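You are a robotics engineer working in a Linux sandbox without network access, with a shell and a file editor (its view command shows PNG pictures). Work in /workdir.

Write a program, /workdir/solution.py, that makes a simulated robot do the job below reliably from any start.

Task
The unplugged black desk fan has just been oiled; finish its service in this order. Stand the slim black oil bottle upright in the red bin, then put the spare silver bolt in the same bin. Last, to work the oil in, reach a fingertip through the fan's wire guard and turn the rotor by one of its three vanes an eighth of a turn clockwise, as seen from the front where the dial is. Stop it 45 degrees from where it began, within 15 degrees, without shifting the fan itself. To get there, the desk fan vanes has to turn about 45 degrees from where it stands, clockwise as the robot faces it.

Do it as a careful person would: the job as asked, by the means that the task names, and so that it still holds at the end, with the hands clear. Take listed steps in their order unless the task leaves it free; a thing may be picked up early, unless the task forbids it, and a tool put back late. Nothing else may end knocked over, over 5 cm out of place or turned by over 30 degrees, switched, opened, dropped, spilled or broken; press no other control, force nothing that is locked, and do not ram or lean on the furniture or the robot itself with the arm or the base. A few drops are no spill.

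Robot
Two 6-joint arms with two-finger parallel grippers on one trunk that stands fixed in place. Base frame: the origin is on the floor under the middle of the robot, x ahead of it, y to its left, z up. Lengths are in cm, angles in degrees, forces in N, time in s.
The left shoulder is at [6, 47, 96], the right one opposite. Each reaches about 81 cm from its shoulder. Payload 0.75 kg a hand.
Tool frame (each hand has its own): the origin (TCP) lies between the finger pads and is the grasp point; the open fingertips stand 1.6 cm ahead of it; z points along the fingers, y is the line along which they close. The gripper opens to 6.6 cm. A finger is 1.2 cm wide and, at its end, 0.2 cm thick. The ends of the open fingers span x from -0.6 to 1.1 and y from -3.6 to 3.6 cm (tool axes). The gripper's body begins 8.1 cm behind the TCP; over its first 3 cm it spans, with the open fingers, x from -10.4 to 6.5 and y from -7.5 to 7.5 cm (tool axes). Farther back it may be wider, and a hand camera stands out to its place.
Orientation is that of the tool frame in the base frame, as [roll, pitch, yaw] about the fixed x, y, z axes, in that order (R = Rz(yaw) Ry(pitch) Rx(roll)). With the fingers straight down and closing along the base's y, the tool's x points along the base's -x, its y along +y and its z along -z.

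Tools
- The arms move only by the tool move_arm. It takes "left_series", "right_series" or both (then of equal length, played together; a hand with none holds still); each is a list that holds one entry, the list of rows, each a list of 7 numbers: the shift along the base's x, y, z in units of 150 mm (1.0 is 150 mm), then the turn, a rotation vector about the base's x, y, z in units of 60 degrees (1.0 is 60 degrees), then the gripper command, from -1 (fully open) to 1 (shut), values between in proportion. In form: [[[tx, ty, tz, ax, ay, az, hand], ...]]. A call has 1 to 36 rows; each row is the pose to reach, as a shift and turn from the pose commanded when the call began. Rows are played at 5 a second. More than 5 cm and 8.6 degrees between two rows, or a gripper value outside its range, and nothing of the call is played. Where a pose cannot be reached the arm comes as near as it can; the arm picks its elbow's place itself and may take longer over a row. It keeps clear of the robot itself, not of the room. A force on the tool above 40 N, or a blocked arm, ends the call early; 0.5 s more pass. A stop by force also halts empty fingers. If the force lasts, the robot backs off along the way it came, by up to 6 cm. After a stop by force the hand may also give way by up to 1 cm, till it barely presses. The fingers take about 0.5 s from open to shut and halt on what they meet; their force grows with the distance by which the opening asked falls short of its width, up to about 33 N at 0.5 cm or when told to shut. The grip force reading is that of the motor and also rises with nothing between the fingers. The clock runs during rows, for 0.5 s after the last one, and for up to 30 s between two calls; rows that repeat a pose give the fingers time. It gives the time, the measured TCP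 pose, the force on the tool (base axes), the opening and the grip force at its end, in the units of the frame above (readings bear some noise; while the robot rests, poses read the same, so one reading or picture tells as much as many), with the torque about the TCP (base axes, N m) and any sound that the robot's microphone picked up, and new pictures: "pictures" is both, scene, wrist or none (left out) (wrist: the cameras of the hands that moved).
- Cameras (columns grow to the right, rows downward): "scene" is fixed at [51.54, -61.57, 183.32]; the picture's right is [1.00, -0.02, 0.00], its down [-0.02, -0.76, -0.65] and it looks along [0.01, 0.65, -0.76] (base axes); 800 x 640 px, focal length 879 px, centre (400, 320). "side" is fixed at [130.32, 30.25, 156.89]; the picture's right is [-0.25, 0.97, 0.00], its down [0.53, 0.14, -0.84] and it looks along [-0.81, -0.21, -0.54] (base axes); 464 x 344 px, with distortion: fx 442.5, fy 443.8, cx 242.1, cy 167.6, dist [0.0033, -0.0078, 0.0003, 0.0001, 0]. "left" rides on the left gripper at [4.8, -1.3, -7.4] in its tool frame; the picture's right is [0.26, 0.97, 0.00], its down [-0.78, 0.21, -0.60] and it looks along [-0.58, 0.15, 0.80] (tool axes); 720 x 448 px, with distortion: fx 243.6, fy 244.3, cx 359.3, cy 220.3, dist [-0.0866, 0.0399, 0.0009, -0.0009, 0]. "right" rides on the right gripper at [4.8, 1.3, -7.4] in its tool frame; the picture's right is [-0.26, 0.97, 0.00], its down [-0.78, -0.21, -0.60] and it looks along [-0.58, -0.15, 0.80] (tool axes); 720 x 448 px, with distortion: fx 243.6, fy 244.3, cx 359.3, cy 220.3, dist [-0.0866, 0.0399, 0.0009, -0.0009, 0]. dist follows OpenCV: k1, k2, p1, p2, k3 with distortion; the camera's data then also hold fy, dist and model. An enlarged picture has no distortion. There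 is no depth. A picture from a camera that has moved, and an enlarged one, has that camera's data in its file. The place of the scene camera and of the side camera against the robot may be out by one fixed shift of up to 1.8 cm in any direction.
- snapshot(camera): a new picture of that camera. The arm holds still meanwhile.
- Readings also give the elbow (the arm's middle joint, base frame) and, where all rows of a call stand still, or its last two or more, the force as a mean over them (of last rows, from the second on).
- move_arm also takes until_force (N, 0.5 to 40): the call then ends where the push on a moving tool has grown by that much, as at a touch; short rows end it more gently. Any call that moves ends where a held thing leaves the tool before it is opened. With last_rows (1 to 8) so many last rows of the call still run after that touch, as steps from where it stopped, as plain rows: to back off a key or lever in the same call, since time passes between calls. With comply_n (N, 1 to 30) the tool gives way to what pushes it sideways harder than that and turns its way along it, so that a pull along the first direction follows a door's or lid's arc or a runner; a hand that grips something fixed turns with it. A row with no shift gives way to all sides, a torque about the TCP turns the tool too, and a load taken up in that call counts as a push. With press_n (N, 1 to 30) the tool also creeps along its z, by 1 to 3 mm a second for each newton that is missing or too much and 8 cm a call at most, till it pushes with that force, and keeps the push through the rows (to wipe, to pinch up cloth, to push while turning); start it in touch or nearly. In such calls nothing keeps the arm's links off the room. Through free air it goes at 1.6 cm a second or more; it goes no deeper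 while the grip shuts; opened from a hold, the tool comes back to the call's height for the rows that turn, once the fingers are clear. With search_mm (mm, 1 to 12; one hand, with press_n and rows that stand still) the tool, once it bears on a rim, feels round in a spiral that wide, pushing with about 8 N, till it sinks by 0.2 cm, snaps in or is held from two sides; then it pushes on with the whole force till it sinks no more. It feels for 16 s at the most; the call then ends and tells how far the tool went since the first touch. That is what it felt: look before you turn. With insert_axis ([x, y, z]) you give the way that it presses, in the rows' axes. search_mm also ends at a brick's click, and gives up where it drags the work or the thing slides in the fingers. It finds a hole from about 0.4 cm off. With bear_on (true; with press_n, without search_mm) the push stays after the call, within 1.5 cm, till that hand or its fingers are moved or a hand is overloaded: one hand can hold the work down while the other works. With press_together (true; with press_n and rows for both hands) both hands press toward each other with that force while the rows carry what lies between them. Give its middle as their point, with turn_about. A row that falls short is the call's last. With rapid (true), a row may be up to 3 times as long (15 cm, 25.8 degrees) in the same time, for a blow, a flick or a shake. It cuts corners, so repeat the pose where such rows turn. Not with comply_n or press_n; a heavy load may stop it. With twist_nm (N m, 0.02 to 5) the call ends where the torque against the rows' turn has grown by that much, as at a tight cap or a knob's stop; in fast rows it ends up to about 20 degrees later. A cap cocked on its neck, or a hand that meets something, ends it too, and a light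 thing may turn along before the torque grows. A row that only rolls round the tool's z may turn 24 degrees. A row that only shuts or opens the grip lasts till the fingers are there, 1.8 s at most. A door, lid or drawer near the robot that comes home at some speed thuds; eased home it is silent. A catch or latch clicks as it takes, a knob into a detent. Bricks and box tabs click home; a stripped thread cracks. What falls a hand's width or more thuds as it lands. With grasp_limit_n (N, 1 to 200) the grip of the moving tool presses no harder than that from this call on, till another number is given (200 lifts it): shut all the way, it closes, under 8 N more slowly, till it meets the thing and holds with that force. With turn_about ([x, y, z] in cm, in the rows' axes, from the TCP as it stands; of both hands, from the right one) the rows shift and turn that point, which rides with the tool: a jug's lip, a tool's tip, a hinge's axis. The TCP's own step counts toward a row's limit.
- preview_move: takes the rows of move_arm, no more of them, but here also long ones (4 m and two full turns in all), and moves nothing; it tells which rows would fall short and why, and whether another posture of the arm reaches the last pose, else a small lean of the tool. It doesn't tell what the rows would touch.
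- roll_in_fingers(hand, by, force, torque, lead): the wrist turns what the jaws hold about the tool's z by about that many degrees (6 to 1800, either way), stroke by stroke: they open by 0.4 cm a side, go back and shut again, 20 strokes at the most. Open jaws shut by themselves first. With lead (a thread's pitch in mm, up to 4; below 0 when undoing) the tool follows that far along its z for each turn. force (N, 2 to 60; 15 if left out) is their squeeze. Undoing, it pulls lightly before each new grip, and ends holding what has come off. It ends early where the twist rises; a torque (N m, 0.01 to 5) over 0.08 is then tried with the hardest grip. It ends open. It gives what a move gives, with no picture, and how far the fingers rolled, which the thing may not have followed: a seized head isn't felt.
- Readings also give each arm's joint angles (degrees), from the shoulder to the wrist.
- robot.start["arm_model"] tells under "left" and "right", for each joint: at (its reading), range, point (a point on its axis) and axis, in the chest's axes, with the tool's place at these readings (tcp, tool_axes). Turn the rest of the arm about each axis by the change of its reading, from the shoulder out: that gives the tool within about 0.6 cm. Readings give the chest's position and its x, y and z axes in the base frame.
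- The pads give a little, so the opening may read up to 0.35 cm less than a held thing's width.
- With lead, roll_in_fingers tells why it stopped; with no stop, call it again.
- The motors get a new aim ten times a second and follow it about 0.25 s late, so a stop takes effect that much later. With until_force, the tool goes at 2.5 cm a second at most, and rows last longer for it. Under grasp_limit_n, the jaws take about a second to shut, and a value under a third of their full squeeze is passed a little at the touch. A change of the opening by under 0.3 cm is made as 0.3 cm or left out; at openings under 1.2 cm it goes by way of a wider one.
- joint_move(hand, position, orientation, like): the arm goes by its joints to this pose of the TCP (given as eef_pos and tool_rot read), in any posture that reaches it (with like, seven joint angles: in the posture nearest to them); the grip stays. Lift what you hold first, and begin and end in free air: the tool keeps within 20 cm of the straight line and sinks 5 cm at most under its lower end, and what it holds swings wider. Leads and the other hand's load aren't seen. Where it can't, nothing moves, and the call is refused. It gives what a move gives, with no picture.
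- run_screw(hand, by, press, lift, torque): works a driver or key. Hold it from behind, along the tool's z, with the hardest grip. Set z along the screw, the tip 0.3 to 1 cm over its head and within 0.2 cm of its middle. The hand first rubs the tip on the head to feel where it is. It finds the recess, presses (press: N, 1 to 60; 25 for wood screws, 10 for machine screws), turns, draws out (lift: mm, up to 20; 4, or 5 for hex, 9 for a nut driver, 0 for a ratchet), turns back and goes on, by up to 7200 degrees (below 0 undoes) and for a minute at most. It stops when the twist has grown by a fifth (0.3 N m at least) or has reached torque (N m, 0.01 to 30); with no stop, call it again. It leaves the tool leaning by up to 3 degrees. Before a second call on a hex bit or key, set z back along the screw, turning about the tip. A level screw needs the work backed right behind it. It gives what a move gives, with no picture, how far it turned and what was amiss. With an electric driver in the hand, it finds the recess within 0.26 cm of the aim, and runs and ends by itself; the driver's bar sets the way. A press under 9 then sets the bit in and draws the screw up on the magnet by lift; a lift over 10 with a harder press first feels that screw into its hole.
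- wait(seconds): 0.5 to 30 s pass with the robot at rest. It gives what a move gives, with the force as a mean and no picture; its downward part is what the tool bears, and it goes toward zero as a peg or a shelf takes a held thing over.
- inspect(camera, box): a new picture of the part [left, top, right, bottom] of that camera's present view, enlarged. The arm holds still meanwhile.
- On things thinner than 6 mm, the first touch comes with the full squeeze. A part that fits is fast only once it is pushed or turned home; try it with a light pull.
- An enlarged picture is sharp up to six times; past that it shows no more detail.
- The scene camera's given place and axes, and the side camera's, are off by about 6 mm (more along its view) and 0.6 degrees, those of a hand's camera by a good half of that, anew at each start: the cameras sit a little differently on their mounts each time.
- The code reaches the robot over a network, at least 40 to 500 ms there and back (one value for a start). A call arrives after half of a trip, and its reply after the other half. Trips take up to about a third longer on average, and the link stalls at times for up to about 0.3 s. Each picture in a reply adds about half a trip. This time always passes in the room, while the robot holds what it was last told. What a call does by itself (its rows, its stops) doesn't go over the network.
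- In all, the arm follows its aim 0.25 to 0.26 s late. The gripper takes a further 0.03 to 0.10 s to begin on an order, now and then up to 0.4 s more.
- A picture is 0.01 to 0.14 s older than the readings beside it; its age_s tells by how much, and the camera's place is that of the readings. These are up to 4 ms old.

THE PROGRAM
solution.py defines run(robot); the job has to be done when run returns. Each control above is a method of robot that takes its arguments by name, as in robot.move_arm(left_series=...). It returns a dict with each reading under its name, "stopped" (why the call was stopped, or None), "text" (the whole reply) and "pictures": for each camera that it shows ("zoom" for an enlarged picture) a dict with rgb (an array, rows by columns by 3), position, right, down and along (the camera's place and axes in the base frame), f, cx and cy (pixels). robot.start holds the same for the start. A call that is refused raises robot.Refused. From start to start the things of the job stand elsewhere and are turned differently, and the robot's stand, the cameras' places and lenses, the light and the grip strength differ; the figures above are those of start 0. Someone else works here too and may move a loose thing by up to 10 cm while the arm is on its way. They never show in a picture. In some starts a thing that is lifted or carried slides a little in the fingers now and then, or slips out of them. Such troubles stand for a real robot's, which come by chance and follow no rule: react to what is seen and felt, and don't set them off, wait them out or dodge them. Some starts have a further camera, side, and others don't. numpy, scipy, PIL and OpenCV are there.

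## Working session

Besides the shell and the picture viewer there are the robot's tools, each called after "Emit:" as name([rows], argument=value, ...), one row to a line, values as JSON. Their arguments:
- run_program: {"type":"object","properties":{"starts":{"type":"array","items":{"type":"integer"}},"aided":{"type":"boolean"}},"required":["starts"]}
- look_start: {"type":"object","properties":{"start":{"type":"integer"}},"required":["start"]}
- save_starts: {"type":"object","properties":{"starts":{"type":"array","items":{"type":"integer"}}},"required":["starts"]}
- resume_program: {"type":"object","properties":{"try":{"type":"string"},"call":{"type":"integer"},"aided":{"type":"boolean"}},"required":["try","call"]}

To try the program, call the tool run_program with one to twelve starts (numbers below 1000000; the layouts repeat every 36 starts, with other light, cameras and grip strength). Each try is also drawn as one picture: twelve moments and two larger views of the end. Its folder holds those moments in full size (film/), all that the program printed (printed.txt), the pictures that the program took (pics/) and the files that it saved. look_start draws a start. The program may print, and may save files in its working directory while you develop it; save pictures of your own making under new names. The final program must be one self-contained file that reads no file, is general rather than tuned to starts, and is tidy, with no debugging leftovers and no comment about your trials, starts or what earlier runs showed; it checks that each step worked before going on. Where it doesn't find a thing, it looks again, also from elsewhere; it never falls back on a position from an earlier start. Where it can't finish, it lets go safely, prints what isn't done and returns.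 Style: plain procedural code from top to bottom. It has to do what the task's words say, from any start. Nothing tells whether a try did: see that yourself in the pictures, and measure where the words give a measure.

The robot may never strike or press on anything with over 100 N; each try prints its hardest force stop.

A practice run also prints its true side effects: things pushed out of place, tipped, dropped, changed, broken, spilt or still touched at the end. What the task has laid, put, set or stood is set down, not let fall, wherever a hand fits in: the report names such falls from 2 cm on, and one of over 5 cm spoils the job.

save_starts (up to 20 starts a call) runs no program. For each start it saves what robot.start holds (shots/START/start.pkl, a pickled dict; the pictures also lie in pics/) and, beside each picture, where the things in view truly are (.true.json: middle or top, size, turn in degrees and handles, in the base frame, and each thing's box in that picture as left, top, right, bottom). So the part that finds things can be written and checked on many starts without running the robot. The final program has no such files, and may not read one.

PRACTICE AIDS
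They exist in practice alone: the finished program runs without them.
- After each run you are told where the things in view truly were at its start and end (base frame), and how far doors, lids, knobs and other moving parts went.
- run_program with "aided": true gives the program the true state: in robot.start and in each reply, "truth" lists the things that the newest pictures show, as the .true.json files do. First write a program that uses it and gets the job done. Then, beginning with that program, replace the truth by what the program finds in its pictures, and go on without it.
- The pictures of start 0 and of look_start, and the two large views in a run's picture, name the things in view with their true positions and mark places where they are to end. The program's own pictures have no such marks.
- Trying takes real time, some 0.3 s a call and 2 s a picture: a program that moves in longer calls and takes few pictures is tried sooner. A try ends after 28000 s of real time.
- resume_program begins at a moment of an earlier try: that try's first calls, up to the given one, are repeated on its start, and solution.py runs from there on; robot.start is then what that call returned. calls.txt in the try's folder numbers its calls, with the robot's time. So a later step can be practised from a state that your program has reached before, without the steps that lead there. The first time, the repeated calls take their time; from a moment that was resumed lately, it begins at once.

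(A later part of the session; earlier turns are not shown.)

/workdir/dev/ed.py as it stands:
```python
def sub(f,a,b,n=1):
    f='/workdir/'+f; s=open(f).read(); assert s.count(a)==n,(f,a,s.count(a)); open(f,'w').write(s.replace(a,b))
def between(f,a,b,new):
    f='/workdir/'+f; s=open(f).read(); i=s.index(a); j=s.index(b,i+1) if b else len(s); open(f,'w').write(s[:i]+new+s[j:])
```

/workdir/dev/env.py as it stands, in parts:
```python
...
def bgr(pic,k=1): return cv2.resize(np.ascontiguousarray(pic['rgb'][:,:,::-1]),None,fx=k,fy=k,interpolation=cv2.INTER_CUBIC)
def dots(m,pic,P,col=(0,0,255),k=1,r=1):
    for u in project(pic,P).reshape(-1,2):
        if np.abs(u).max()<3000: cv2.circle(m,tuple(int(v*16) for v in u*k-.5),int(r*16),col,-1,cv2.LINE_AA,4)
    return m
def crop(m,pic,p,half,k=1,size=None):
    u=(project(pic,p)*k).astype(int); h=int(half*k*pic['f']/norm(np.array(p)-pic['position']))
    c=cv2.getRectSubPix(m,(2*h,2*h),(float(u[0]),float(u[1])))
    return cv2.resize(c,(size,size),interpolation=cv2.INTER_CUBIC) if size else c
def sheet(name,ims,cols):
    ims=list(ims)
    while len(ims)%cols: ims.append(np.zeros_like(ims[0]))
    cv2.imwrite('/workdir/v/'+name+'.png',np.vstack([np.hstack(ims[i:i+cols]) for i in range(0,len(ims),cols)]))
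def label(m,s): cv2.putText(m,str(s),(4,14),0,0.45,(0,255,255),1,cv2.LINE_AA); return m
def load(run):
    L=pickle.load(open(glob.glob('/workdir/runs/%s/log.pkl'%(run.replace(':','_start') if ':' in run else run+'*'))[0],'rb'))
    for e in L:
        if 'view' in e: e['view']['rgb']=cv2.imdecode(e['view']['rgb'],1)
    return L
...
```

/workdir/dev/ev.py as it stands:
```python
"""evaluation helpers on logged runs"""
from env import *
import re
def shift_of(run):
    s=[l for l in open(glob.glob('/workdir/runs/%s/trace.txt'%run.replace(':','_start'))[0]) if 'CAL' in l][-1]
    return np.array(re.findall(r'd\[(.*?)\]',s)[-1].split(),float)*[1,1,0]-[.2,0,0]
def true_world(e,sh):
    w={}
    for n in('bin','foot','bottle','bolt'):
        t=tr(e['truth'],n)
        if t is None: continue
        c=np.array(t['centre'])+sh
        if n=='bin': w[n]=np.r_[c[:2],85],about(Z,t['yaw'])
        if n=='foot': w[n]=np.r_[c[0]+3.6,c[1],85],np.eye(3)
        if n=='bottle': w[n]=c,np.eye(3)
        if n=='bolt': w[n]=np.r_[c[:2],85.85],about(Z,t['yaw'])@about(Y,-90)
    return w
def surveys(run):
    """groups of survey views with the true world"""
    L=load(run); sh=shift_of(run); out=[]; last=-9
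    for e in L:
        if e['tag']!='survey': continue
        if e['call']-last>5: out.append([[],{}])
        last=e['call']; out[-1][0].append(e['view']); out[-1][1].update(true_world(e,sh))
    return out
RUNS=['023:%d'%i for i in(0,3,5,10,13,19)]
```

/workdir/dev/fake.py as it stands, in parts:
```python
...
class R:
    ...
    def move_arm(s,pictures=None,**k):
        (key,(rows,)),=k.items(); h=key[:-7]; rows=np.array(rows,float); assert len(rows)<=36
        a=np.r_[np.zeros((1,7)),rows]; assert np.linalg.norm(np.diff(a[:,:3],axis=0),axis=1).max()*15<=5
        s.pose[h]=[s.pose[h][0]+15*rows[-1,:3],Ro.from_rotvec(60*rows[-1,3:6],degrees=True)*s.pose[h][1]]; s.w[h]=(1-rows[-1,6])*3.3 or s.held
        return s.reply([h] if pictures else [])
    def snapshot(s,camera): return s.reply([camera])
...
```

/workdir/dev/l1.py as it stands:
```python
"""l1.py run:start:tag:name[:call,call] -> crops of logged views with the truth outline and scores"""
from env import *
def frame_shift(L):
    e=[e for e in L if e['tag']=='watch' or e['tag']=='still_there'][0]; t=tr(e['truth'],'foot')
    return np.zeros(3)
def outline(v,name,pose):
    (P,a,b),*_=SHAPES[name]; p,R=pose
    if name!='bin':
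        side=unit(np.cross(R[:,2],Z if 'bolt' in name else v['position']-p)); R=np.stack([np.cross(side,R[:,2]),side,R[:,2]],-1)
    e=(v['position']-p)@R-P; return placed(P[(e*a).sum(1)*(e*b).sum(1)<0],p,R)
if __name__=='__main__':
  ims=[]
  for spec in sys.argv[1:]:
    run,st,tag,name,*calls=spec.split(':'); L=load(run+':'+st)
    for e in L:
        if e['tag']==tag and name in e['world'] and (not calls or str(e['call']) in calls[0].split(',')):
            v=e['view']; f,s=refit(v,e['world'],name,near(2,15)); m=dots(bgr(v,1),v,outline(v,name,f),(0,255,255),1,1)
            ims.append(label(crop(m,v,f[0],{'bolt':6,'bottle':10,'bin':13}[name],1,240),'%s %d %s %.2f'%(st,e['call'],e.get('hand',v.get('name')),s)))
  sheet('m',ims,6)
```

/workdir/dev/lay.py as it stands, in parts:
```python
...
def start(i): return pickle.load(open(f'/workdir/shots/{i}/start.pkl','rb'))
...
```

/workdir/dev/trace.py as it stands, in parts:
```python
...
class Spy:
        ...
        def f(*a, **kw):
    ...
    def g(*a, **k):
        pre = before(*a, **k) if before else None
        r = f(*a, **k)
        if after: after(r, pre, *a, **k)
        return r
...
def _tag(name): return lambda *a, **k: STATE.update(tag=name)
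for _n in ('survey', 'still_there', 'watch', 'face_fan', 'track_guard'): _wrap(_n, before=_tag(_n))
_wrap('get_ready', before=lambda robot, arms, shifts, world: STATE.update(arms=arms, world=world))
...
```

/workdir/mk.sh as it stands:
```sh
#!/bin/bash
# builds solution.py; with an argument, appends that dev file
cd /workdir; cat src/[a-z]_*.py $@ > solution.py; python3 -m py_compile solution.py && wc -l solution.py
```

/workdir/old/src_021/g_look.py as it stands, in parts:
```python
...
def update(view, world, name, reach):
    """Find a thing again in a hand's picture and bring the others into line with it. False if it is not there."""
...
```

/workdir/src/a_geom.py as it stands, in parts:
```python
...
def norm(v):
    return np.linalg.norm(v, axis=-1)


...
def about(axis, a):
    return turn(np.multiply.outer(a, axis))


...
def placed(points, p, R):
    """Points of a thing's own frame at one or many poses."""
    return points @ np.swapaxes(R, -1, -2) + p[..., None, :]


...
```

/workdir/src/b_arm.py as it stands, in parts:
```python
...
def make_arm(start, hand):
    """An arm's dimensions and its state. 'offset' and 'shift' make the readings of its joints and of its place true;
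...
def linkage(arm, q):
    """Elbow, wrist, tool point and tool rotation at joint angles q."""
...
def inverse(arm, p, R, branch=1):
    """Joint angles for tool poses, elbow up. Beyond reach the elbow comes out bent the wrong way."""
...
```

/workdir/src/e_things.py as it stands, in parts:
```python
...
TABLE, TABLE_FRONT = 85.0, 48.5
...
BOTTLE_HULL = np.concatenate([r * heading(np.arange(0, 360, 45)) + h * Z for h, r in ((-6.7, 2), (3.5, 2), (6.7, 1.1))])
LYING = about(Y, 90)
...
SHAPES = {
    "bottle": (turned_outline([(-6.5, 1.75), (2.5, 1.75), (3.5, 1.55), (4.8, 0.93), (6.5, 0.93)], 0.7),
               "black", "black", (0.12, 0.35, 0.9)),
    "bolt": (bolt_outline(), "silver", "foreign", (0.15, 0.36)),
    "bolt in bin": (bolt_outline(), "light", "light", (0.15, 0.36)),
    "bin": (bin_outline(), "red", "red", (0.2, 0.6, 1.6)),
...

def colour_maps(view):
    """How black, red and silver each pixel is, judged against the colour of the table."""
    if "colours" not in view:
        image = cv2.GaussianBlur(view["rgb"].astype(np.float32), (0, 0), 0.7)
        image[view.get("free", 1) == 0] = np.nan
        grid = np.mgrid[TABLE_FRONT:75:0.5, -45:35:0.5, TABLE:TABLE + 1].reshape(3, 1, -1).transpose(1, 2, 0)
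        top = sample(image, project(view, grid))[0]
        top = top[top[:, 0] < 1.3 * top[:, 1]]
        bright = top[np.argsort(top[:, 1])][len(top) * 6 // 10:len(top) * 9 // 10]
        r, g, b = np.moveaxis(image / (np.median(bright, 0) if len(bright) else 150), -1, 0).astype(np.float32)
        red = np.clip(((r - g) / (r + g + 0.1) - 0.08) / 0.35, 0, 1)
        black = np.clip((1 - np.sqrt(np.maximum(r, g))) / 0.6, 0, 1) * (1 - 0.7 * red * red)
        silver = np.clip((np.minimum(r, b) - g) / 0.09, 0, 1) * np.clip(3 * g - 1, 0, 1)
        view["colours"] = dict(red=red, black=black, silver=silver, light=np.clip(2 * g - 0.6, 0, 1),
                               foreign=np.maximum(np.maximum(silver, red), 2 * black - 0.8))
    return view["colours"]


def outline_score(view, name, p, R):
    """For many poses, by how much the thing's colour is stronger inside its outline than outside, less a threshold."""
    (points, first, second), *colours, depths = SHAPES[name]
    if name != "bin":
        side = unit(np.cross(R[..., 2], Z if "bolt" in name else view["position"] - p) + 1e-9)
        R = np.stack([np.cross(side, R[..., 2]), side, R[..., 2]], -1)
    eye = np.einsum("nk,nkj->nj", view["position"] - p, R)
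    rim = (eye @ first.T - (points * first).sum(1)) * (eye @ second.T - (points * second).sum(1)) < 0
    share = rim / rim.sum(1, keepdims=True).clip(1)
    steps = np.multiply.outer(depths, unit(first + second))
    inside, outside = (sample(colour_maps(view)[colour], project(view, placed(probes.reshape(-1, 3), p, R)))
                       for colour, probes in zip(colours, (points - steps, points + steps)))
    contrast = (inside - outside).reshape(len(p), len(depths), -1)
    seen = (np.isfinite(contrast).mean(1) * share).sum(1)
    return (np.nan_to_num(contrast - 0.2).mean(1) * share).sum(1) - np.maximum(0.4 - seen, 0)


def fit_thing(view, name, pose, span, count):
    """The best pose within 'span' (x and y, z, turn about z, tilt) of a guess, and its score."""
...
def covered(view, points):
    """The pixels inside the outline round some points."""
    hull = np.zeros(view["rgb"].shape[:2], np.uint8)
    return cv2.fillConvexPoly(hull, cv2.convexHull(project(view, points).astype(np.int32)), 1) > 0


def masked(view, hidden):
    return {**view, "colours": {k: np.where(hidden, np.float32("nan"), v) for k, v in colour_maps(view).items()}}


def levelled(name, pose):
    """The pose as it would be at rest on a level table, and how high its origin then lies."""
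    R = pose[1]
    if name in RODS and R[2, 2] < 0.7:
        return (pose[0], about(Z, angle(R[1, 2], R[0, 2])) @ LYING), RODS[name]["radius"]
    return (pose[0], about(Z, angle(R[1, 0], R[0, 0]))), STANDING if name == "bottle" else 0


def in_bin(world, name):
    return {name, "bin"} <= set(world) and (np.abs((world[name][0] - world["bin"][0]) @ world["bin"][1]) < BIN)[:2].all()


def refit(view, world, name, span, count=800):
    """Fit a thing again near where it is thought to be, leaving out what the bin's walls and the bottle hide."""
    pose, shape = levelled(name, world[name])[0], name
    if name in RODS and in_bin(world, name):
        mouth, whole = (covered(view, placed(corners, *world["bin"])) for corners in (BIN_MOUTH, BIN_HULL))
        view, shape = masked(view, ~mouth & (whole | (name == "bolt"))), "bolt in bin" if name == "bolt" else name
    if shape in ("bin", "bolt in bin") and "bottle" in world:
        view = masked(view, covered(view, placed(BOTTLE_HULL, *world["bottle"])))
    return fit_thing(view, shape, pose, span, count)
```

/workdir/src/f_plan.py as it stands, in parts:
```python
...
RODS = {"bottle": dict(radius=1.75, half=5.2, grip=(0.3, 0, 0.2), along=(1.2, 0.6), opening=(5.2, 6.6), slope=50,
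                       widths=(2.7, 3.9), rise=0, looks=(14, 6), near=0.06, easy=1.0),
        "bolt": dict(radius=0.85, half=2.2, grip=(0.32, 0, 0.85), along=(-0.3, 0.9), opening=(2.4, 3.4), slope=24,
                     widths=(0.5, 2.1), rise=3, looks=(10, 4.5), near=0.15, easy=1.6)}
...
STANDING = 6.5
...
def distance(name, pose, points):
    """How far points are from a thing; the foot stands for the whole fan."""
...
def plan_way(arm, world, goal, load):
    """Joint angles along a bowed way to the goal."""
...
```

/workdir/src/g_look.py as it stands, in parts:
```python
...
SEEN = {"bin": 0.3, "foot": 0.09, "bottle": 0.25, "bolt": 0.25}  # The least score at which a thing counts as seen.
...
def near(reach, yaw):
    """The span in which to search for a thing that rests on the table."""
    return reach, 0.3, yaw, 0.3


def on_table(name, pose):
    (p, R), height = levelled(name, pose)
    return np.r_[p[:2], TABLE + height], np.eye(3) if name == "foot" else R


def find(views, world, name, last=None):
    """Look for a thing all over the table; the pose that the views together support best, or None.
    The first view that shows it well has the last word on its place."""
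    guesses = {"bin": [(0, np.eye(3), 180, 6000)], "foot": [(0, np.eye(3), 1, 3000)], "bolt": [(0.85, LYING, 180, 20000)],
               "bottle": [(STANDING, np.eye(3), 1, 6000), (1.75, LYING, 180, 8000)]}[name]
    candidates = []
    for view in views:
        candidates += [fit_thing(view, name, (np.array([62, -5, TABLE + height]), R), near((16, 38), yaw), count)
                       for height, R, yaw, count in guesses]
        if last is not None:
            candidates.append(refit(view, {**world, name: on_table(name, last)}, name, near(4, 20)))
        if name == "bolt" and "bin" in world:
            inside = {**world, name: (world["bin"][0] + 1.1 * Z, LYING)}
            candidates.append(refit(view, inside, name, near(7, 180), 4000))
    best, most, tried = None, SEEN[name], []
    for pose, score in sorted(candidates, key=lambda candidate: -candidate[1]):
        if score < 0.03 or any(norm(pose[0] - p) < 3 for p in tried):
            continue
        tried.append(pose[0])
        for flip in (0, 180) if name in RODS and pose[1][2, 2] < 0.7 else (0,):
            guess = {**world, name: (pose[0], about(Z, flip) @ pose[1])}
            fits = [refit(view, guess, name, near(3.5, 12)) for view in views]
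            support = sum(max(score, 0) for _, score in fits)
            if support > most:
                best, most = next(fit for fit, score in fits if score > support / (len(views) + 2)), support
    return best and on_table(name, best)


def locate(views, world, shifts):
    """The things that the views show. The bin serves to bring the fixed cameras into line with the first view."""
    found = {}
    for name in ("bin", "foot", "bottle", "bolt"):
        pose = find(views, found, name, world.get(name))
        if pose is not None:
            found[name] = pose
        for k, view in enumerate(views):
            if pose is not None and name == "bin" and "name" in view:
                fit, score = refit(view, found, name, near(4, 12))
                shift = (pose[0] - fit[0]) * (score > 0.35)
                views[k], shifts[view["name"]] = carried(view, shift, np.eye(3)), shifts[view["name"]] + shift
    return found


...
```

View /workdir/v/m.png

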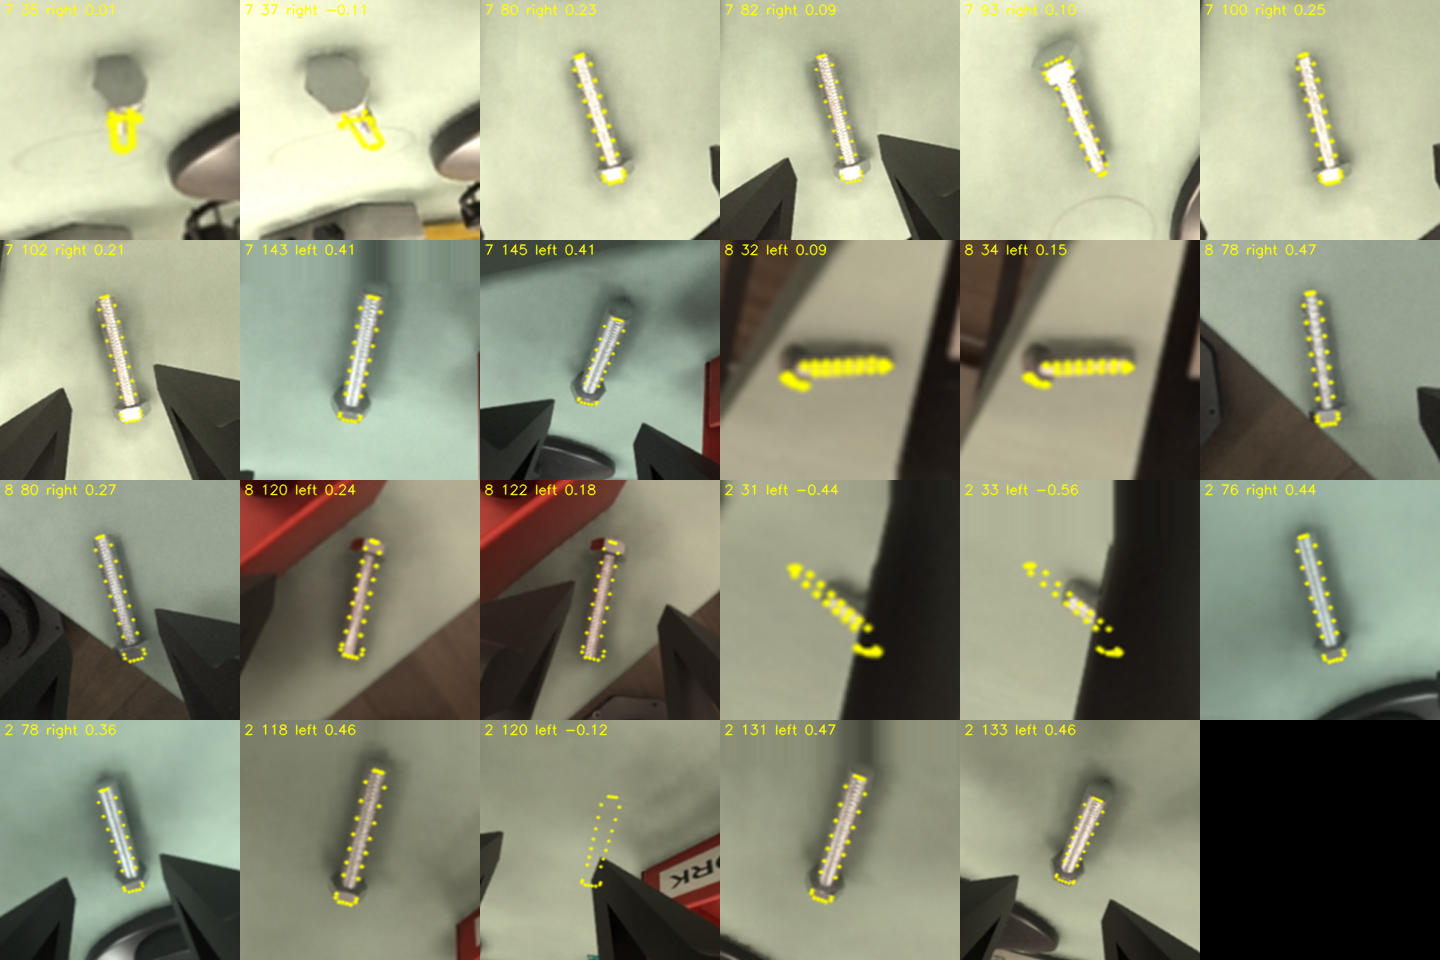

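```bash
cd /workdir/dev && python3 - <<'EOF'
from ed import *
sub('dev/ev.py',"RUNS=['023:%d'%i for i in(0,3,5,10,13,19)]","RUNS=[r.split('/')[-2].replace('_start',':') for r in sorted(glob.glob('/workdir/runs/0*/trace.txt')) if r.split('/')[-2]>'023']")
EOF
cat > w1.py <<'EOF'
from ev import *
import env
src=open('/workdir/src/e_things.py').read()
cm=src[src.index('def colour_maps'):src.index('def outline_score')]
old='np.clip((np.minimum(r, b) - g) / 0.09, 0, 1)'
variants={'old':old,'mean':'np.clip(((r + b) / 2 - g) / 0.11, 0, 1)','q':'np.clip(((r + b) / 2 - g - np.abs(r - b) / 4) / 0.09, 0, 1)',
 'sat':'np.clip(np.maximum((np.minimum(r, b) - g) / 0.09, (image.min(2) - 225) / 20), 0, 1)'}
near_,sv=[],[]
for run in RUNS:
    L=load(run); sh=shift_of(run)
    for e in L:
        if e['tag']=='still_there' and 'bolt' in e['world'] and norm(e['view']['position']-e['world']['bolt'][0])<21 and e['view']['along'][2]<-.6 and in_bin(e['world'],'bottle'): near_.append((run,e))
    s=surveys(run)[0]; sv+=[(run,v,s[1]) for v in s[0] if 'bolt' in s[1]]
print(len(near_),len(sv))
for k,x in variants.items():
    exec(cm.replace(old,x),env.__dict__)
    for _,e in near_: e['view'].pop('colours',0)
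    for _,v,_ in sv: v.pop('colours',0)
    a=np.array([refit(e['view'],e['world'],'bolt',near(2.5,20),400)[1] for _,e in near_])
    t=np.array([refit(v,w,'bolt',near(2,20),400)[1] for _,v,w in sv])
    print(k,'near',np.sort(a)[:14],'%.2f'%np.median(a)); print('   survey',np.sort(np.maximum(t,0).reshape(-1,4).sum(1)))
EOF
time python3 w1.py
```

```text
42 60
old near [-0.06  0.09  0.18  0.21  0.23  0.24  0.24  0.25  0.27  0.29  0.3   0.31  0.33  0.35] 0.38
   survey [0.42 0.47 0.47 0.51 0.58 0.58 0.69 0.76 0.83 0.91 0.92 0.92 1.23 1.34 1.34]
mean near [0.25 0.25 0.28 0.29 0.31 0.33 0.33 0.33 0.35 0.35 0.37 0.38 0.38 0.39] 0.41
   survey [0.47 0.54 0.54 0.55 0.55 0.65 0.68 0.69 0.7  0.76 0.78 0.78 1.08 1.09 1.25]
q near [0.13 0.27 0.28 0.32 0.33 0.36 0.39 0.39 0.4  0.41 0.41 0.41 0.43 0.43] 0.47
   survey [0.61 0.62 0.62 0.64 0.65 0.72 0.82 0.83 0.9  1.   1.   1.   1.28 1.38 1.45]
sat near [-0.06  0.18  0.24  0.24  0.27  0.29  0.3   0.31  0.33  0.35  0.35  0.35  0.36  0.36] 0.39
   survey [0.42 0.47 0.47 0.51 0.58 0.58 0.72 0.76 0.83 0.91 0.92 0.92 1.23 1.34 1.34]
real	0m45.226s
user	0m41.773s
sys	0m3.427s
```

```bash
cd /workdir/dev && python3 - <<'EOF'
from ed import *
sub('src/e_things.py','np.clip((np.minimum(r, b) - g) / 0.09, 0, 1)','np.clip(((r + b) / 2 - g - np.abs(r - b) / 6) / 0.1, 0, 1)')
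between('src/g_look.py','def find(','def locate','''def agreed_fit(views, world, name):
    """Fit a thing in each view. Of the fits that agree, the first good one, and their joint score."""
    fits = [(pose, score) for pose, score in (refit(view, world, name, near(3.5, 12)) for view in views) if score > 0]
    groups = [[fit for fit in fits if norm(fit[0][0] - pose[0]) < (5 if name == "bin" else 1.8)] for pose, _ in fits]
    support, group = max(((sum(score for _, score in group), group) for group in groups), key=lambda v: v[0], default=(0, []))
    return next((pose for pose, score in group if score > support / (len(views) + 2)), None), support


def find(views, world, name, last=None):
    """Look for a thing all over the table; the pose that the views together support best, or None."""
    guesses = {"bin": [(0, np.eye(3), 180, 6000)], "foot": [(0, np.eye(3), 1, 3000)], "bolt": [(0.85, LYING, 180, 20000)],
               "bottle": [(STANDING, np.eye(3), 1, 6000), (1.75, LYING, 180, 8000)]}[name]
    candidates = []
    for view in views:
        candidates += [fit_thing(view, name, (np.array([62, -5, TABLE + height]), R), near((16, 38), yaw), count)
                       for height, R, yaw, count in guesses]
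        if last is not None:
            candidates.append(refit(view, {**world, name: on_table(name, last)}, name, near(4, 20)))
        if name == "bolt" and "bin" in world:
            inside = {**world, name: (world["bin"][0] + 1.1 * Z, LYING)}
            candidates.append(refit(view, inside, name, near(7, 180), 4000))
    best, most, tried = None, SEEN[name], []
    for pose, score in sorted(candidates, key=lambda candidate: -candidate[1]):
        if score < 0.03 or any(norm(pose[0] - p) < 3 for p in tried):
            continue
        tried.append(pose[0])
        for flip in (0, 180) if name in RODS and pose[1][2, 2] < 0.7 else (0,):
            fit, support = agreed_fit(views, {**world, name: (pose[0], about(Z, flip) @ pose[1])}, name)
            if support > most:
                best, most = fit, support
    return best and on_table(name, best)


''')
EOF
cat > w2.py <<'EOF'
"""find() on all logged surveys: error, support, and the best support with the thing masked out"""
from ev import *
import env
from multiprocessing import Pool
sup=[]
_a=env.agreed_fit
def spy(*a):
    r=_a(*a); sup.append(r[1]); return r
env.agreed_fit=spy
def one(run):
    out=[]; S=surveys(run); 
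    for k,(views,w) in enumerate(S):
        if k not in(0,1,len(S)-2,len(S)-1) or 'bin' not in w: continue
        line='%s s%d n%d'%(run,k,len(views))
        for n in sys.argv[1].split(','):
            if n not in w: continue
            W={m:w[m] for m in w if m!=n and m!='bolt'}
            sup.clear(); f=find(views,W,n,w[n]); s=max(sup,default=0)
            hull=placed(BOTTLE_HULL*(1.2,1.2,1.05) if n=='bottle' else BOTTLE_HULL*(.7,.7,.6),*w[n])
            mv=[masked(v,covered(v,hull)) for v in views]; sup.clear(); g=find(mv,W,n)
            line+=' | %s%s e %.1f s %.2f false %.2f'%(n,'*'*in_bin(w,n),norm((f[0]-w[n][0])[:2]) if f else -1,s,max(sup,default=0))+(' %s'%g[0].round(0) if g else '')
        out.append(line)
    return '\n'.join(out)
if __name__=='__main__':
    with Pool(2) as p:
        for r in p.imap(one,[r for r in RUNS if r>=sys.argv[2]]): print(r,flush=True)
EOF
export OMP_NUM_THREADS=1 OPENBLAS_NUM_THREADS=1; time timeout 570 python3 w2.py bottle,bolt 024
```

```text
multiprocessing.pool.RemoteTraceback: 
"""
Traceback (most recent call last):
  File "/workdir/dev/w2.py", line 21, in one
    line+=' | %s%s e %.1f s %.2f false %.2f'%(n,'*'*in_bin(w,n),norm((f[0]-w[n][0])[:2]) if f else -1,s,max(sup,default=0))+(' %s'%g[0].round(0) if g else '')
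                                                ~~~^~~~~~~~~~~~
TypeError: can't multiply sequence by non-int of type 'numpy.bool'
"""

The above exception was the direct cause of the following exception:

Traceback (most recent call last):
  File "/workdir/dev/w2.py", line 26, in <module>
    for r in p.imap(one,[r for r in RUNS if r>=sys.argv[2]]): print(r,flush=True)
             ~~~~~~^^^^^^^^^^^^^^^^^^^^^^^^^^^^^^^^^^^^^^^^^
TypeError: can't multiply sequence by non-int of type 'numpy.bool'

real	0m18.518s
user	0m32.729s
sys	0m3.319s
```

```bash
cd /workdir/dev && sed -i "s/'\*'\*in_bin(w,n)/'*'*bool(in_bin(w,n))/" w2.py; export OMP_NUM_THREADS=1 OPENBLAS_NUM_THREADS=1; time timeout 570 python3 w2.py bottle,bolt 024
```

```text
024:1 s0 n4 | bottle e 0.5 s 0.90 false 0.15 | bolt e 0.4 s 1.01 false 0.38 [ 52. -18.  86.]
024:1 s1 n4 | bottle* e 0.8 s 0.66 false 0.25 | bolt e 0.5 s 1.37 false 0.11
024:1 s2 n4 | bottle* e 0.8 s 0.61 false 0.21 | bolt e 0.5 s 1.54 false 0.10
024:1 s3 n4 | bottle* e 0.8 s 0.67 false 0.22 | bolt* e 0.8 s 1.28 false 0.11
024:13 s0 n4 | bottle e 0.3 s 0.57 false 0.13 | bolt e 0.2 s 0.39 false 0.00
024:13 s1 n4 | bottle* e 0.4 s 0.48 false 0.13 | bolt e 0.1 s 0.69 false 0.00
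024:13 s2 n4 | bottle* e 0.3 s 0.53 false 0.13 | bolt e 0.4 s 1.33 false 0.00
024:13 s3 n4 | bottle* e 0.5 s 0.49 false 0.13 | bolt* e 0.3 s 0.90 false 0.00
024:2 s0 n4 | bottle e 0.3 s 0.58 false 0.30 [54. -7. 92.] | bolt e 0.9 s 0.56 false 0.42 [ 57. -17.  86.]
024:2 s1 n4 | bottle* e 1.5 s 0.36 false 0.18 | bolt e 0.1 s 0.91 false 0.13
024:2 s3 n4 | bottle* e 0.6 s 0.25 false 0.14 | bolt e 0.3 s 0.92 false 0.13
024:2 s4 n4 | bottle* e 1.5 s 0.34 false 0.14 | bolt* e 0.3 s 1.45 false 0.12
024:3 s0 n4 | bottle e 0.4 s 0.93 false 0.13 | bolt e 0.4 s 0.87 false 0.32 [66. 18. 86.]
024:3 s1 n4 | bottle* e 0.1 s 0.40 false 0.15 | bolt e 0.5 s 0.96 false 0.10
024:3 s2 n4 | bottle* e 0.1 s 0.34 false 0.15 | bolt e 0.0 s 0.90 false 0.07
024:3 s3 n4 | bottle* e 0.1 s 0.36 false 0.15 | bolt* e 0.2 s 1.66 false 0.07
024:4 s0 n4 | bottle e 0.6 s 0.50 false 0.17 | bolt e 1.9 s 0.59 false 0.36 [ 58. -12.  86.]
024:4 s1 n4 | bottle e 0.3 s 0.96 false 0.09 | bolt e 0.2 s 0.84 false 0.16
024:4 s3 n4 | bottle* e 0.5 s 0.53 false 0.09 | bolt e 0.2 s 1.42 false 0.17
024:4 s4 n4 | bottle* e 0.5 s 0.54 false 0.09 | bolt* e -1.0 s 0.19 false 0.15
024:6 s0 n4 | bottle e 0.4 s 0.84 false 0.20 | bolt e 0.1 s 0.73 false 0.12
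024:6 s1 n4 | bottle e 0.2 s 1.25 false 0.16 | bolt e 0.1 s 0.79 false 0.13
024:6 s3 n4 | bottle* e 0.2 s 0.56 false 0.18 | bolt e 0.2 s 1.09 false 0.12
024:6 s4 n4 | bottle* e 0.4 s 0.55 false 0.19 | bolt* e 0.3 s 1.50 false 0.10
024:7 s0 n4 | bottle e 0.5 s 1.00 false 0.15 | bolt e 0.3 s 0.73 false 0.33 [49.  2. 86.]
024:7 s1 n4 | bottle* e 0.5 s 0.95 false 0.16 | bolt e 0.3 s 0.72 false 0.20
024:7 s3 n4 | bottle* e 0.5 s 0.94 false 0.16 | bolt e 0.4 s 1.06 false 0.26 [50.  5. 86.]
024:7 s4 n4 | bottle* e 0.5 s 0.95 false 0.15 | bolt* e 0.2 s 1.05 false 0.20
024:8 s0 n4 | bottle e 0.2 s 1.15 false 0.19 | bolt e 0.3 s 0.87 false 0.14
024:8 s1 n4 | bottle* e 0.6 s 0.50 false 0.18 | bolt e 0.2 s 0.87 false 0.16
024:8 s2 n4 | bottle* e 0.5 s 0.50 false 0.14 | bolt e 0.4 s 0.91 false 0.00
024:8 s3 n6 | bottle* e 0.6 s 0.91 false 0.23 | bolt* e 3.8 s 0.40 false 0.26 [60.  6. 86.]
real	5m30.457s
user	10m9.500s
sys	0m9.682s
```

```bash
cd /workdir/dev && cat > w3.py <<'EOF'
from ev import *
from l1 import outline
ims=[]
for spec in sys.argv[1:]:
    run,st,k,name=spec.split(':'); views,w=surveys(run+':'+st)[int(k)]; w={**surveys(run+':'+st)[0][1],**w}
    for v in views[:4]:
        f,s=refit(v,w,name,near(3.5,12)); m=dots(bgr(v,1),v,outline(v,name,f),(0,255,255),1,.6)
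        ims.append(label(crop(m,v,w[name][0],11,1,220),'%s %s %.2f e%.1f'%(st,v.get('name',''),s,norm((f[0]-w[name][0])[:2]))))
        b=np.nan_to_num(colour_maps(v)[SHAPES[name][1]]); ims.append(crop(np.dstack([b*255]*3).astype(np.uint8),v,w[name][0],11,1,220))
sheet('m',ims,8)
EOF
python3 w3.py 024:2:3:bottle 024:3:2:bottle 024:8:2:bottle 024:4:0:bottle
```

```text
(no output)
```

View /workdir/v/m.png

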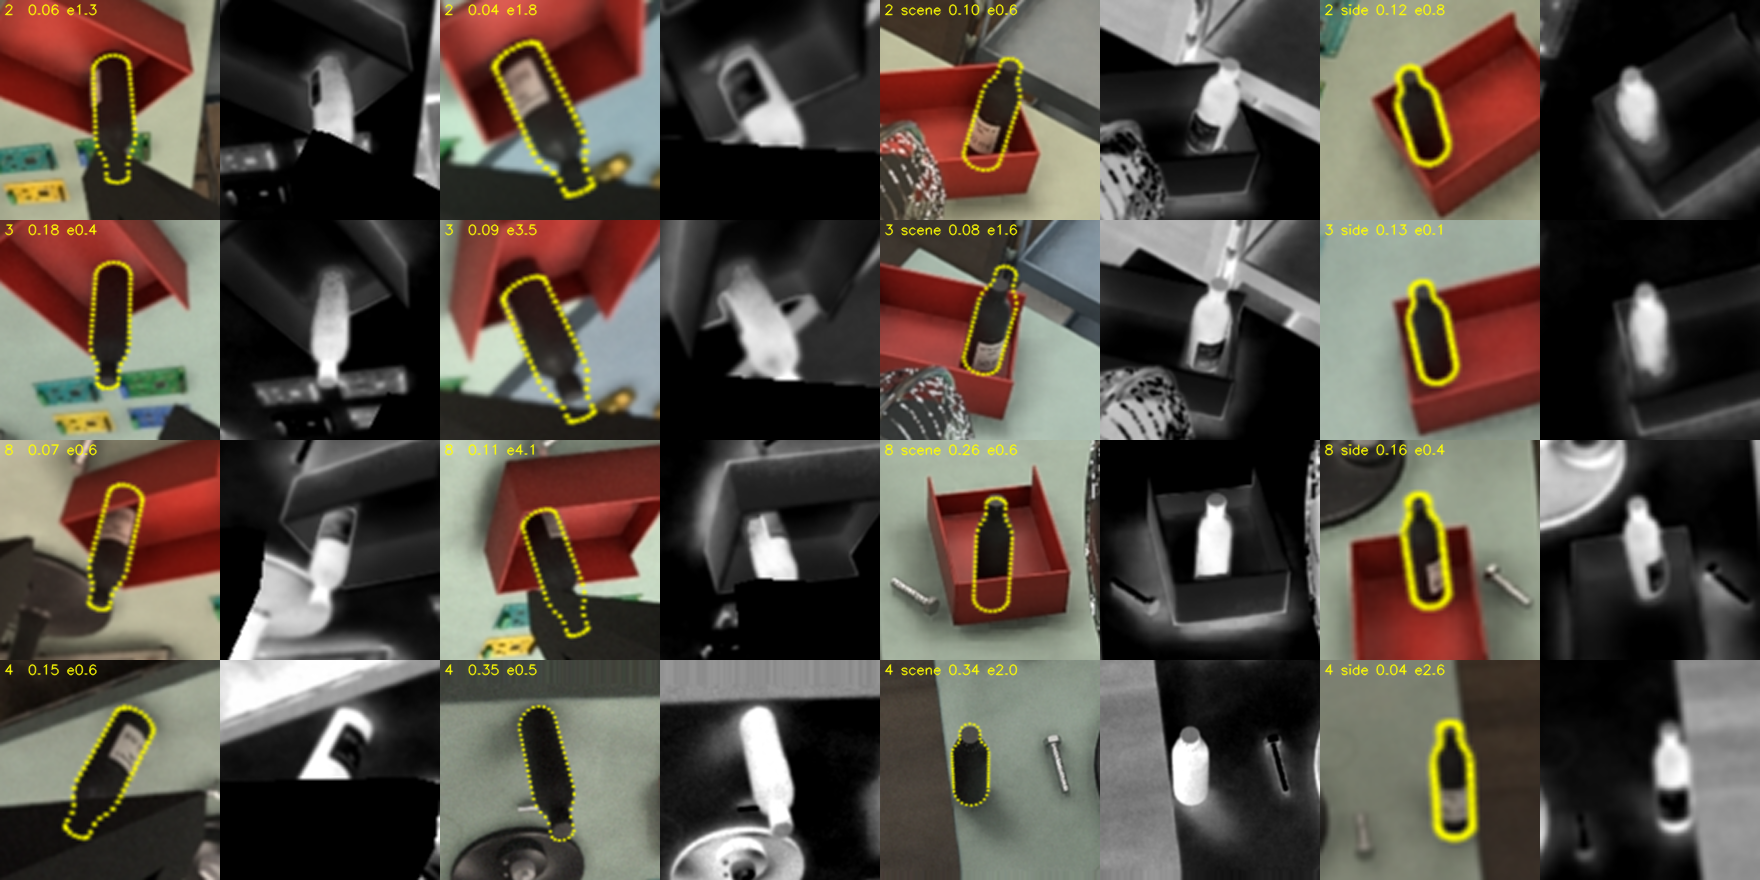

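```bash
cd /workdir/dev && python3 - <<'EOF'
from ed import *
sub('src/e_things.py','''np.clip(3 * g - 1, 0, 1)
        view["colours"] = dict(red=red, black=black, silver=silver, light=np.clip(2 * g - 0.6, 0, 1),
''','''np.clip(3 * g - 1, 0, 1) * np.clip(2 - 2.5 * red, 0, 1)
        view["colours"] = dict(red=red, black=black, silver=silver, light=np.clip(2 * g - 0.6, 0, 1), labelled=np.maximum(black, silver),
''')
sub('src/e_things.py','''               "black", "black", (0.12, 0.35, 0.9)),''','''               "labelled", "labelled", (0.12, 0.35, 0.9)),''')
EOF
cat > w4.py <<'EOF'
"""quick: agreed_fit at the true place for every logged survey"""
from ev import *
import env
name=sys.argv[1]; D=[]
for run in RUNS:
    S=surveys(run); w={}
    for k,(views,t) in enumerate(S):
        w={**w,**t}
        if k in(0,1,len(S)-1) and name in t and 'bin' in w: D.append((run,k,views[-4:],w))
for var in sys.argv[2:]:
    s=list(SHAPES[name]); s[1:3]=var.split(','); SHAPES[name]=tuple(s); R=[]
    for run,k,views,w in D:
        f,s=agreed_fit(views,w,name); R.append((s,norm((f[0]-w[name][0])[:2]) if f else 9,in_bin(w,name)))
    R=np.array(R,float)
    for b in(0,1): r=R[R[:,2]==b]; print(var,'bin' if b else 'free','support',np.sort(r[:,0])[:8],'median %.2f'%np.median(r[:,0]),'err',np.sort(r[:,1])[::-1][:6],'median %.2f'%np.median(r[:,1]))
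EOF
export OMP_NUM_THREADS=1 OPENBLAS_NUM_THREADS=1; (python3 w4.py bottle black,black labelled,black > /tmp/o1 &  python3 w4.py bottle labelled,labelled >/tmp/o2; wait); cat /tmp/o1 /tmp/o2
```

```text
black,black free support [0.5  0.57 0.58 0.66 0.68 0.73 0.84 0.87] median 0.96 err [3.27 1.9  0.6  0.45 0.43 0.42] median 0.34
black,black bin support [0.34 0.35 0.39 0.39 0.39 0.42 0.42 0.46] median 0.49 err [1.45 1.28 1.11 0.82 0.75 0.72] median 0.42
labelled,black free support [0.53 0.59 0.61 0.68 0.72 0.73 0.84 0.87] median 1.03 err [3.17 1.9  0.61 0.46 0.45 0.43] median 0.32
labelled,black bin support [0.38 0.42 0.42 0.42 0.42 0.43 0.45 0.49] median 0.52 err [1.61 1.47 0.93 0.87 0.75 0.73] median 0.42
labelled,labelled free support [0.5  0.57 0.6  0.66 0.69 0.72 0.81 0.89] median 1.00 err [3.18 1.89 0.6  0.43 0.43 0.41] median 0.34
labelled,labelled bin support [0.32 0.35 0.36 0.36 0.39 0.4  0.42 0.42] median 0.48 err [1.4  0.95 0.87 0.86 0.85 0.82] median 0.40
```

```bash
cd /workdir/dev && python3 - <<'EOF'
from ed import *
sub('src/e_things.py',', labelled=np.maximum(black, silver),',',')
sub('src/e_things.py','"labelled", "labelled"','"black", "black"')
between('src/g_look.py','def agreed_fit(','def find(','''def agreed_fit(views, world, name):
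    """Fit a thing in each view. The pose on which the fits agree, and their joint score.
    The fixed cameras are brought into line by the bin, so its place is taken from the first view that shows it well."""
    fits = [(pose, score) for pose, score in (refit(view, world, name, near(3.5, 12)) for view in views) if score > 0]
    if not fits:
        return None, 0
    places, scores = np.array([pose[0] for pose, _ in fits]), np.array([score for _, score in fits])
    groups = scores * (norm(places - places[:, None]) < (5 if name == "bin" else 1.8))
    weights = groups[np.argmax(groups.sum(1))]
    p, R = fits[np.argmax(weights > weights.sum() / (len(views) + 2))][0]
    return (p if name == "bin" else np.average(places, 0, weights), R), weights.sum()


''')
sub('src/g_look.py','''            if support > most:
                best, most = fit, support''','''            support *= 1.4 if last is not None and support and norm(fit[0] - last[0]) < 2 else 1
            if support > most:
                best, most = fit, support''')
sub('src/g_look.py','''    candidates = []
    for view in views:
        candidates += [fit_thing(view, name, (np.array([62, -5, TABLE + height]), R), near((16, 38), yaw), count)
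                       for height, R, yaw, count in guesses]''','''    candidates = []
    for view in views:
        candidates += [fit_thing(unhidden(view, world, name), name, (np.array([62, -5, TABLE + height]), R), near((16, 38), yaw), count)
                       for height, R, yaw, count in guesses]''')
sub('src/e_things.py','''def levelled(''','''def unhidden(view, world, name):
    """A view less what the bottle hides of another thing."""
    if name == "bottle" or "bottle" not in world:
        return view
    return masked(view, covered(view, placed(BOTTLE_HULL, *world["bottle"])))


def levelled(''')
sub('src/e_things.py','''    if shape in ("bin", "bolt in bin") and "bottle" in world:
        view = masked(view, covered(view, placed(BOTTLE_HULL, *world["bottle"])))
    return fit_thing(view, shape, pose, span, count)''','''    return fit_thing(unhidden(view, world, name), shape, pose, span, count)''')
EOF
export OMP_NUM_THREADS=1 OPENBLAS_NUM_THREADS=1; (python3 w4.py bottle black,black  > /tmp/o1 &  python3 w4.py bolt silver,foreign >/tmp/o2; wait); cat /tmp/o1 /tmp/o2
```

```text
black,black free support [0.5  0.57 0.58 0.66 0.68 0.73 0.84 0.87] median 0.96 err [3.15 1.94 1.15 0.9  0.87 0.86] median 0.47
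black,black bin support [0.34 0.35 0.39 0.39 0.39 0.42 0.42 0.46] median 0.49 err [1.06 1.03 0.78 0.75 0.69 0.55] median 0.39
silver,foreign free support [0.31 0.39 0.44 0.52 0.57 0.59 0.67 0.69] median 0.85 err [3.23 1.95 1.95 1.66 1.12 1.08] median 0.31
silver,foreign bin support [0.07 0.17 0.89 0.9  1.05 1.12 1.27 1.29] median 1.20 err [2.11 1.27 0.75 0.64 0.31 0.29] median 0.28
```

```bash
cd /workdir && sed -n 130,142p runs/024_start8/calls.txt | cut -c1-200; cat > solution.py <<'EOF'
import numpy as np
def run(robot):
    def tilt(tag):
        r = robot.snapshot(camera="scene"); t = [t for t in r.get("truth", []) if t["name"] == "bolt"]
        print(tag, r["time_s"], r["left_eef_pos"], t and (t[0]["centre"], t[0].get("tilt")), r["left_width"])
    tilt("start")
    robot.wait(seconds=8); tilt("waited")
    for k in range(3):
        robot.move_arm(left_series=[[[0, 0, (i + 1) / 15, 0, 0, 0, 1] for i in range(3)]]); tilt("up")
    robot.wait(seconds=8); tilt("waited")
EOF
```

```text
130 317.2 s move_arm
131 318.0 s move_arm
132 319.0 s move_arm
133 320.0 s move_arm
134 321.6 s move_arm
135 323.4 s move_arm
136 331.4 s move_arm
137 332.2 s move_arm
138 332.3 s snapshot
139 332.4 s snapshot
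140 335.5 s move_arm
141 336.2 s move_arm
142 337.0 s move_arm
```

Emit:
resume_program(try="024_start8", call=135, aided=true)

```text
start 8: the program crashed; ended at 324 s after 1 calls; force stops 0; side effects: bolt is still touched; picture: runs/025_start8/film.png
truly, at the start (base frame, cm): sealed contact oil bottle middle [50.7, -4.8, 91.5], turned -174.0 degrees; rework bin top [60.5, 5.1, 85.3], turned -175.0 degrees; bolt middle [50.7, -24.0, 85.9], turned 52.0 degrees; rework bin middle [60.5, 5.1, 88.0], turned -175.0 degrees; desk fan vanes middle [69.3, -20.0, 111.5], turned to -0.0 degrees (shut 0.0, open 180.0)
truly, at the end (base frame, cm): sealed contact oil bottle middle [59.6, 0.4, 91.8], turned -120.0 degrees; rework bin top [60.5, 5.1, 85.3], turned -175.0 degrees; bolt middle [52.1, 0.7, 88.7], turned 131.0 degrees; rework bin middle [60.5, 5.1, 88.0], turned -175.0 degrees; desk fan vanes middle [69.3, -20.0, 111.5], turned to -0.0 degrees (shut 0.0, open 180.0); desk fan speed dial middle [66.5, -20.0, 89.7], turned to 0.0 degrees (shut 0.0, open 120.0); flashed board middle [81.0, 8.0, 85.6], turned -90.0 degrees; desk fan middle [73.5, -20.0, 104.9], turned -90.0 degrees; logger board middle [81.0, 20.0, 85.6], turned -90.0 degrees; programming jig power switch middle [88.6, -9.0, 89.8], turned to -7.0 degrees (shut -7.0, open 7.0); returned board middle [90.0, 8.0, 85.6], turned -90.0 degrees; logger board middle [90.0, 20.0, 85.6], turned -90.0 degrees; desk fan cord middle [81.1, -29.7, 86.1]
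truly, parts that move: desk fan vanes turns from 0 (shut) to 180 (open) degrees: -0 at the start, -0 to -0 on the way, -0 at the end; desk fan speed dial turns from 0 (shut) to 120 (open) degrees: 0 at the start, 0 to 0 on the way, 0 at the end; insulation tester power switch turns from -7 (shut) to 7 (open) degrees: -7 at the start, -7 to -7 on the way, -7 at the end; programming jig power switch turns from -7 (shut) to 7 (open) degrees: -7 at the start, -7 to -7 on the way, -7 at the end; programming jig flash key slides from 0 (shut) to 3 (open) mm: -0 at the start, -0 to -0 on the way, -0 at the end; programming jig test key slides from 0 (shut) to 3 (open) mm: -0 at the start, -0 to -0 on the way, -0 at the end
Traceback (most recent call last):
  File "solution.py", line 6, in run
    tilt("start")
    ~~~~^^^^^^^^^
  File "solution.py", line 5, in tilt
    print(tag, r["time_s"], r["left_eef_pos"], t and (t[0]["centre"], t[0].get("tilt")), r["left_width"])
               ~^^^^^^^^^^
KeyError: 'time_s'
```

```bash
cd /workdir && sed -i 's/r\["time_s"\], r\["left_eef_pos"\], //; s/, r\["left_width"\]//' solution.py && cat solution.py
```

```text
import numpy as np
def run(robot):
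    def tilt(tag):
        r = robot.snapshot(camera="scene"); t = [t for t in r.get("truth", []) if t["name"] == "bolt"]
        print(tag, t and (t[0]["centre"], t[0].get("tilt")))
    tilt("start")
    robot.wait(seconds=8); tilt("waited")
    for k in range(3):
        robot.move_arm(left_series=[[[0, 0, (i + 1) / 15, 0, 0, 0, 1] for i in range(3)]]); tilt("up")
    robot.wait(seconds=8); tilt("waited")
```

Emit:
resume_program(try="024_start8", call=135, aided=true)

```text
start 8: the program ran to its end; ended at 345 s after 11 calls; force stops 0; side effects: bolt is still touched; picture: runs/026_start8/film.png
truly, at the start (base frame, cm): sealed contact oil bottle middle [50.7, -4.8, 91.5], turned -174.0 degrees; rework bin top [60.5, 5.1, 85.3], turned -175.0 degrees; bolt middle [50.7, -24.0, 85.9], turned 52.0 degrees; rework bin middle [60.5, 5.1, 88.0], turned -175.0 degrees; desk fan vanes middle [69.3, -20.0, 111.5], turned to -0.0 degrees (shut 0.0, open 180.0)
truly, at the end (base frame, cm): sealed contact oil bottle middle [59.6, 0.4, 91.8], turned -120.0 degrees; rework bin top [60.5, 5.1, 85.3], turned -175.0 degrees; bolt middle [52.3, 0.3, 98.1], turned 129.0 degrees; rework bin middle [60.5, 5.1, 88.0], turned -175.0 degrees; desk fan vanes middle [69.3, -20.0, 111.5], turned to -0.0 degrees (shut 0.0, open 180.0); desk fan speed dial middle [66.5, -20.0, 89.7], turned to 0.0 degrees (shut 0.0, open 120.0); desk fan middle [73.5, -20.0, 104.9], turned -90.0 degrees; flashed board middle [81.0, 8.0, 85.6], turned -90.0 degrees; logger board middle [81.0, 20.0, 85.6], turned -90.0 degrees; programming jig power switch middle [88.6, -9.0, 89.8], turned to -7.0 degrees (shut -7.0, open 7.0); returned board middle [90.0, 8.0,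 85.6], turned -90.0 degrees; desk fan cord middle [81.1, -29.7, 86.1]; logger board middle [90.0, 20.0, 85.6], turned -90.0 degrees
truly, parts that move: desk fan vanes turns from 0 (shut) to 180 (open) degrees: -0 at the start, -0 to -0 on the way, -0 at the end; desk fan speed dial turns from 0 (shut) to 120 (open) degrees: 0 at the start, 0 to 0 on the way, 0 at the end; programming jig power switch turns from -7 (shut) to 7 (open) degrees: -7 at the start, -7 to -7 on the way, -7 at the end
start ([52.1, 0.7, 88.7], 0)
waited ([52.2, 0.6, 89.2], 1)
up ([52.1, 0.6, 91.7], 0)
up ([52.2, 0.5, 94.6], 7)
up ([52.3, 0.4, 97.5], 7)
waited ([52.3, 0.3, 98.1], 7)
```

```bash
cd /workdir && ./mk.sh dev/trace.py && cd dev && cat > w5.py <<'EOF'
from ev import *
for run in ['024:4','024:8','024:13','024:7','024:2']:
    L=load(run); e=[e for e in L if e['tag']=='watch' and e['load'] and e['load']['name']=='bolt'][0]
    s=[x for x in L if x['tag']=='still_there' and x['call']<e['call']][-1]
    arm=make_arm(lay.start(int(run.split(':')[1])),'left'); arm.update(e['arms']['left']); arm['opening']=0
    ld=e['load']; goal=arm['q']; R=s['arms']['left']['pose'][1]; b=s['world']['bolt'][0]
    p=b-R@ld['hold'][0]+3.3*Z; arm['q']=inverse(arm,p,R)
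    path=np.r_[arm['q'][None],plan_way(arm,e['world'],goal,ld)]; P,Rr=linkage(arm,path)[2:]
    balls=placed(ld['hold'][0]+np.c_[np.linspace(-2.9,2.9,7)]*ld['hold'][1],P,Rr)
    d=distance('bin',e['world']['bin'],balls)-np.array([.4]*6+[.85])
    print(run,'clear',d.min(1)[::2].round(1),'\n   z',balls[::2,3,2].round(1), 'axis z %.2f'%(Rr[-1]@ld['hold'][1])[2])
EOF
python3 w5.py
```

```text
1291 solution.py
024:4 clear [3.3 3.6 3.8 3.9 3.8 3.7 3.6 3.7 3.8 4.1 4.4 4.2 3.1] 
   z [89.2 90.7 92.1 93.3 94.3 95.1 95.8 96.2 96.5 96.6 96.6 96.7 96.7] axis z -0.84
024:8 clear [ 1.8  1.4  1.4  2.5  5.8  8.5 10.1 10.7 10.1  8.4  5.5  2.5  4.8] 
   z [89.2 89.6 90.2 91.  91.8 92.6 93.5 94.3 95.  95.6 96.  96.4 96.6] axis z 0.97
024:13 clear [2.6 1.6 2.2 3.6 4.6 5.2 5.4 5.2 4.8 4.4 4.  3.6 2.8] 
   z [89.2 91.6 93.7 95.4 96.6 97.6 98.2 98.5 98.6 98.4 98.  97.4 96.6] axis z -0.84
024:7 clear [ 4.4  4.2  6.4  8.7 10.5 11.9 12.7 12.7 12.  10.6  8.6  5.8  2.6] 
   z [ 89.1  93.7  97.3 100.1 102.2 103.5 104.2 104.2 103.6 102.4 100.5  98.   94.9] axis z -0.27
024:2 clear [11.5 12.8 13.6 13.8 13.4 12.5 11.1  9.2  6.9  4.3  2.2  2.1  2.8] 
   z [89.1 89.7 90.3 90.8 91.3 91.7 92.2 92.6 93.1 93.5 94.  94.6 95.2] axis z -0.31
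```

```bash
cd /workdir/dev && python3 - <<'EOF'
from ev import *
ims=[]
for run in('024:4','024:8'):
    views,w=surveys(run)[-1]
    for v in views[-4:] if run=='024:4' else views[:4]: ims.append(crop(bgr(v),v,w['bin'][0]+3*Z,11,1,300))
sheet('m',ims,4)
EOF
```

```text
(no output)
```

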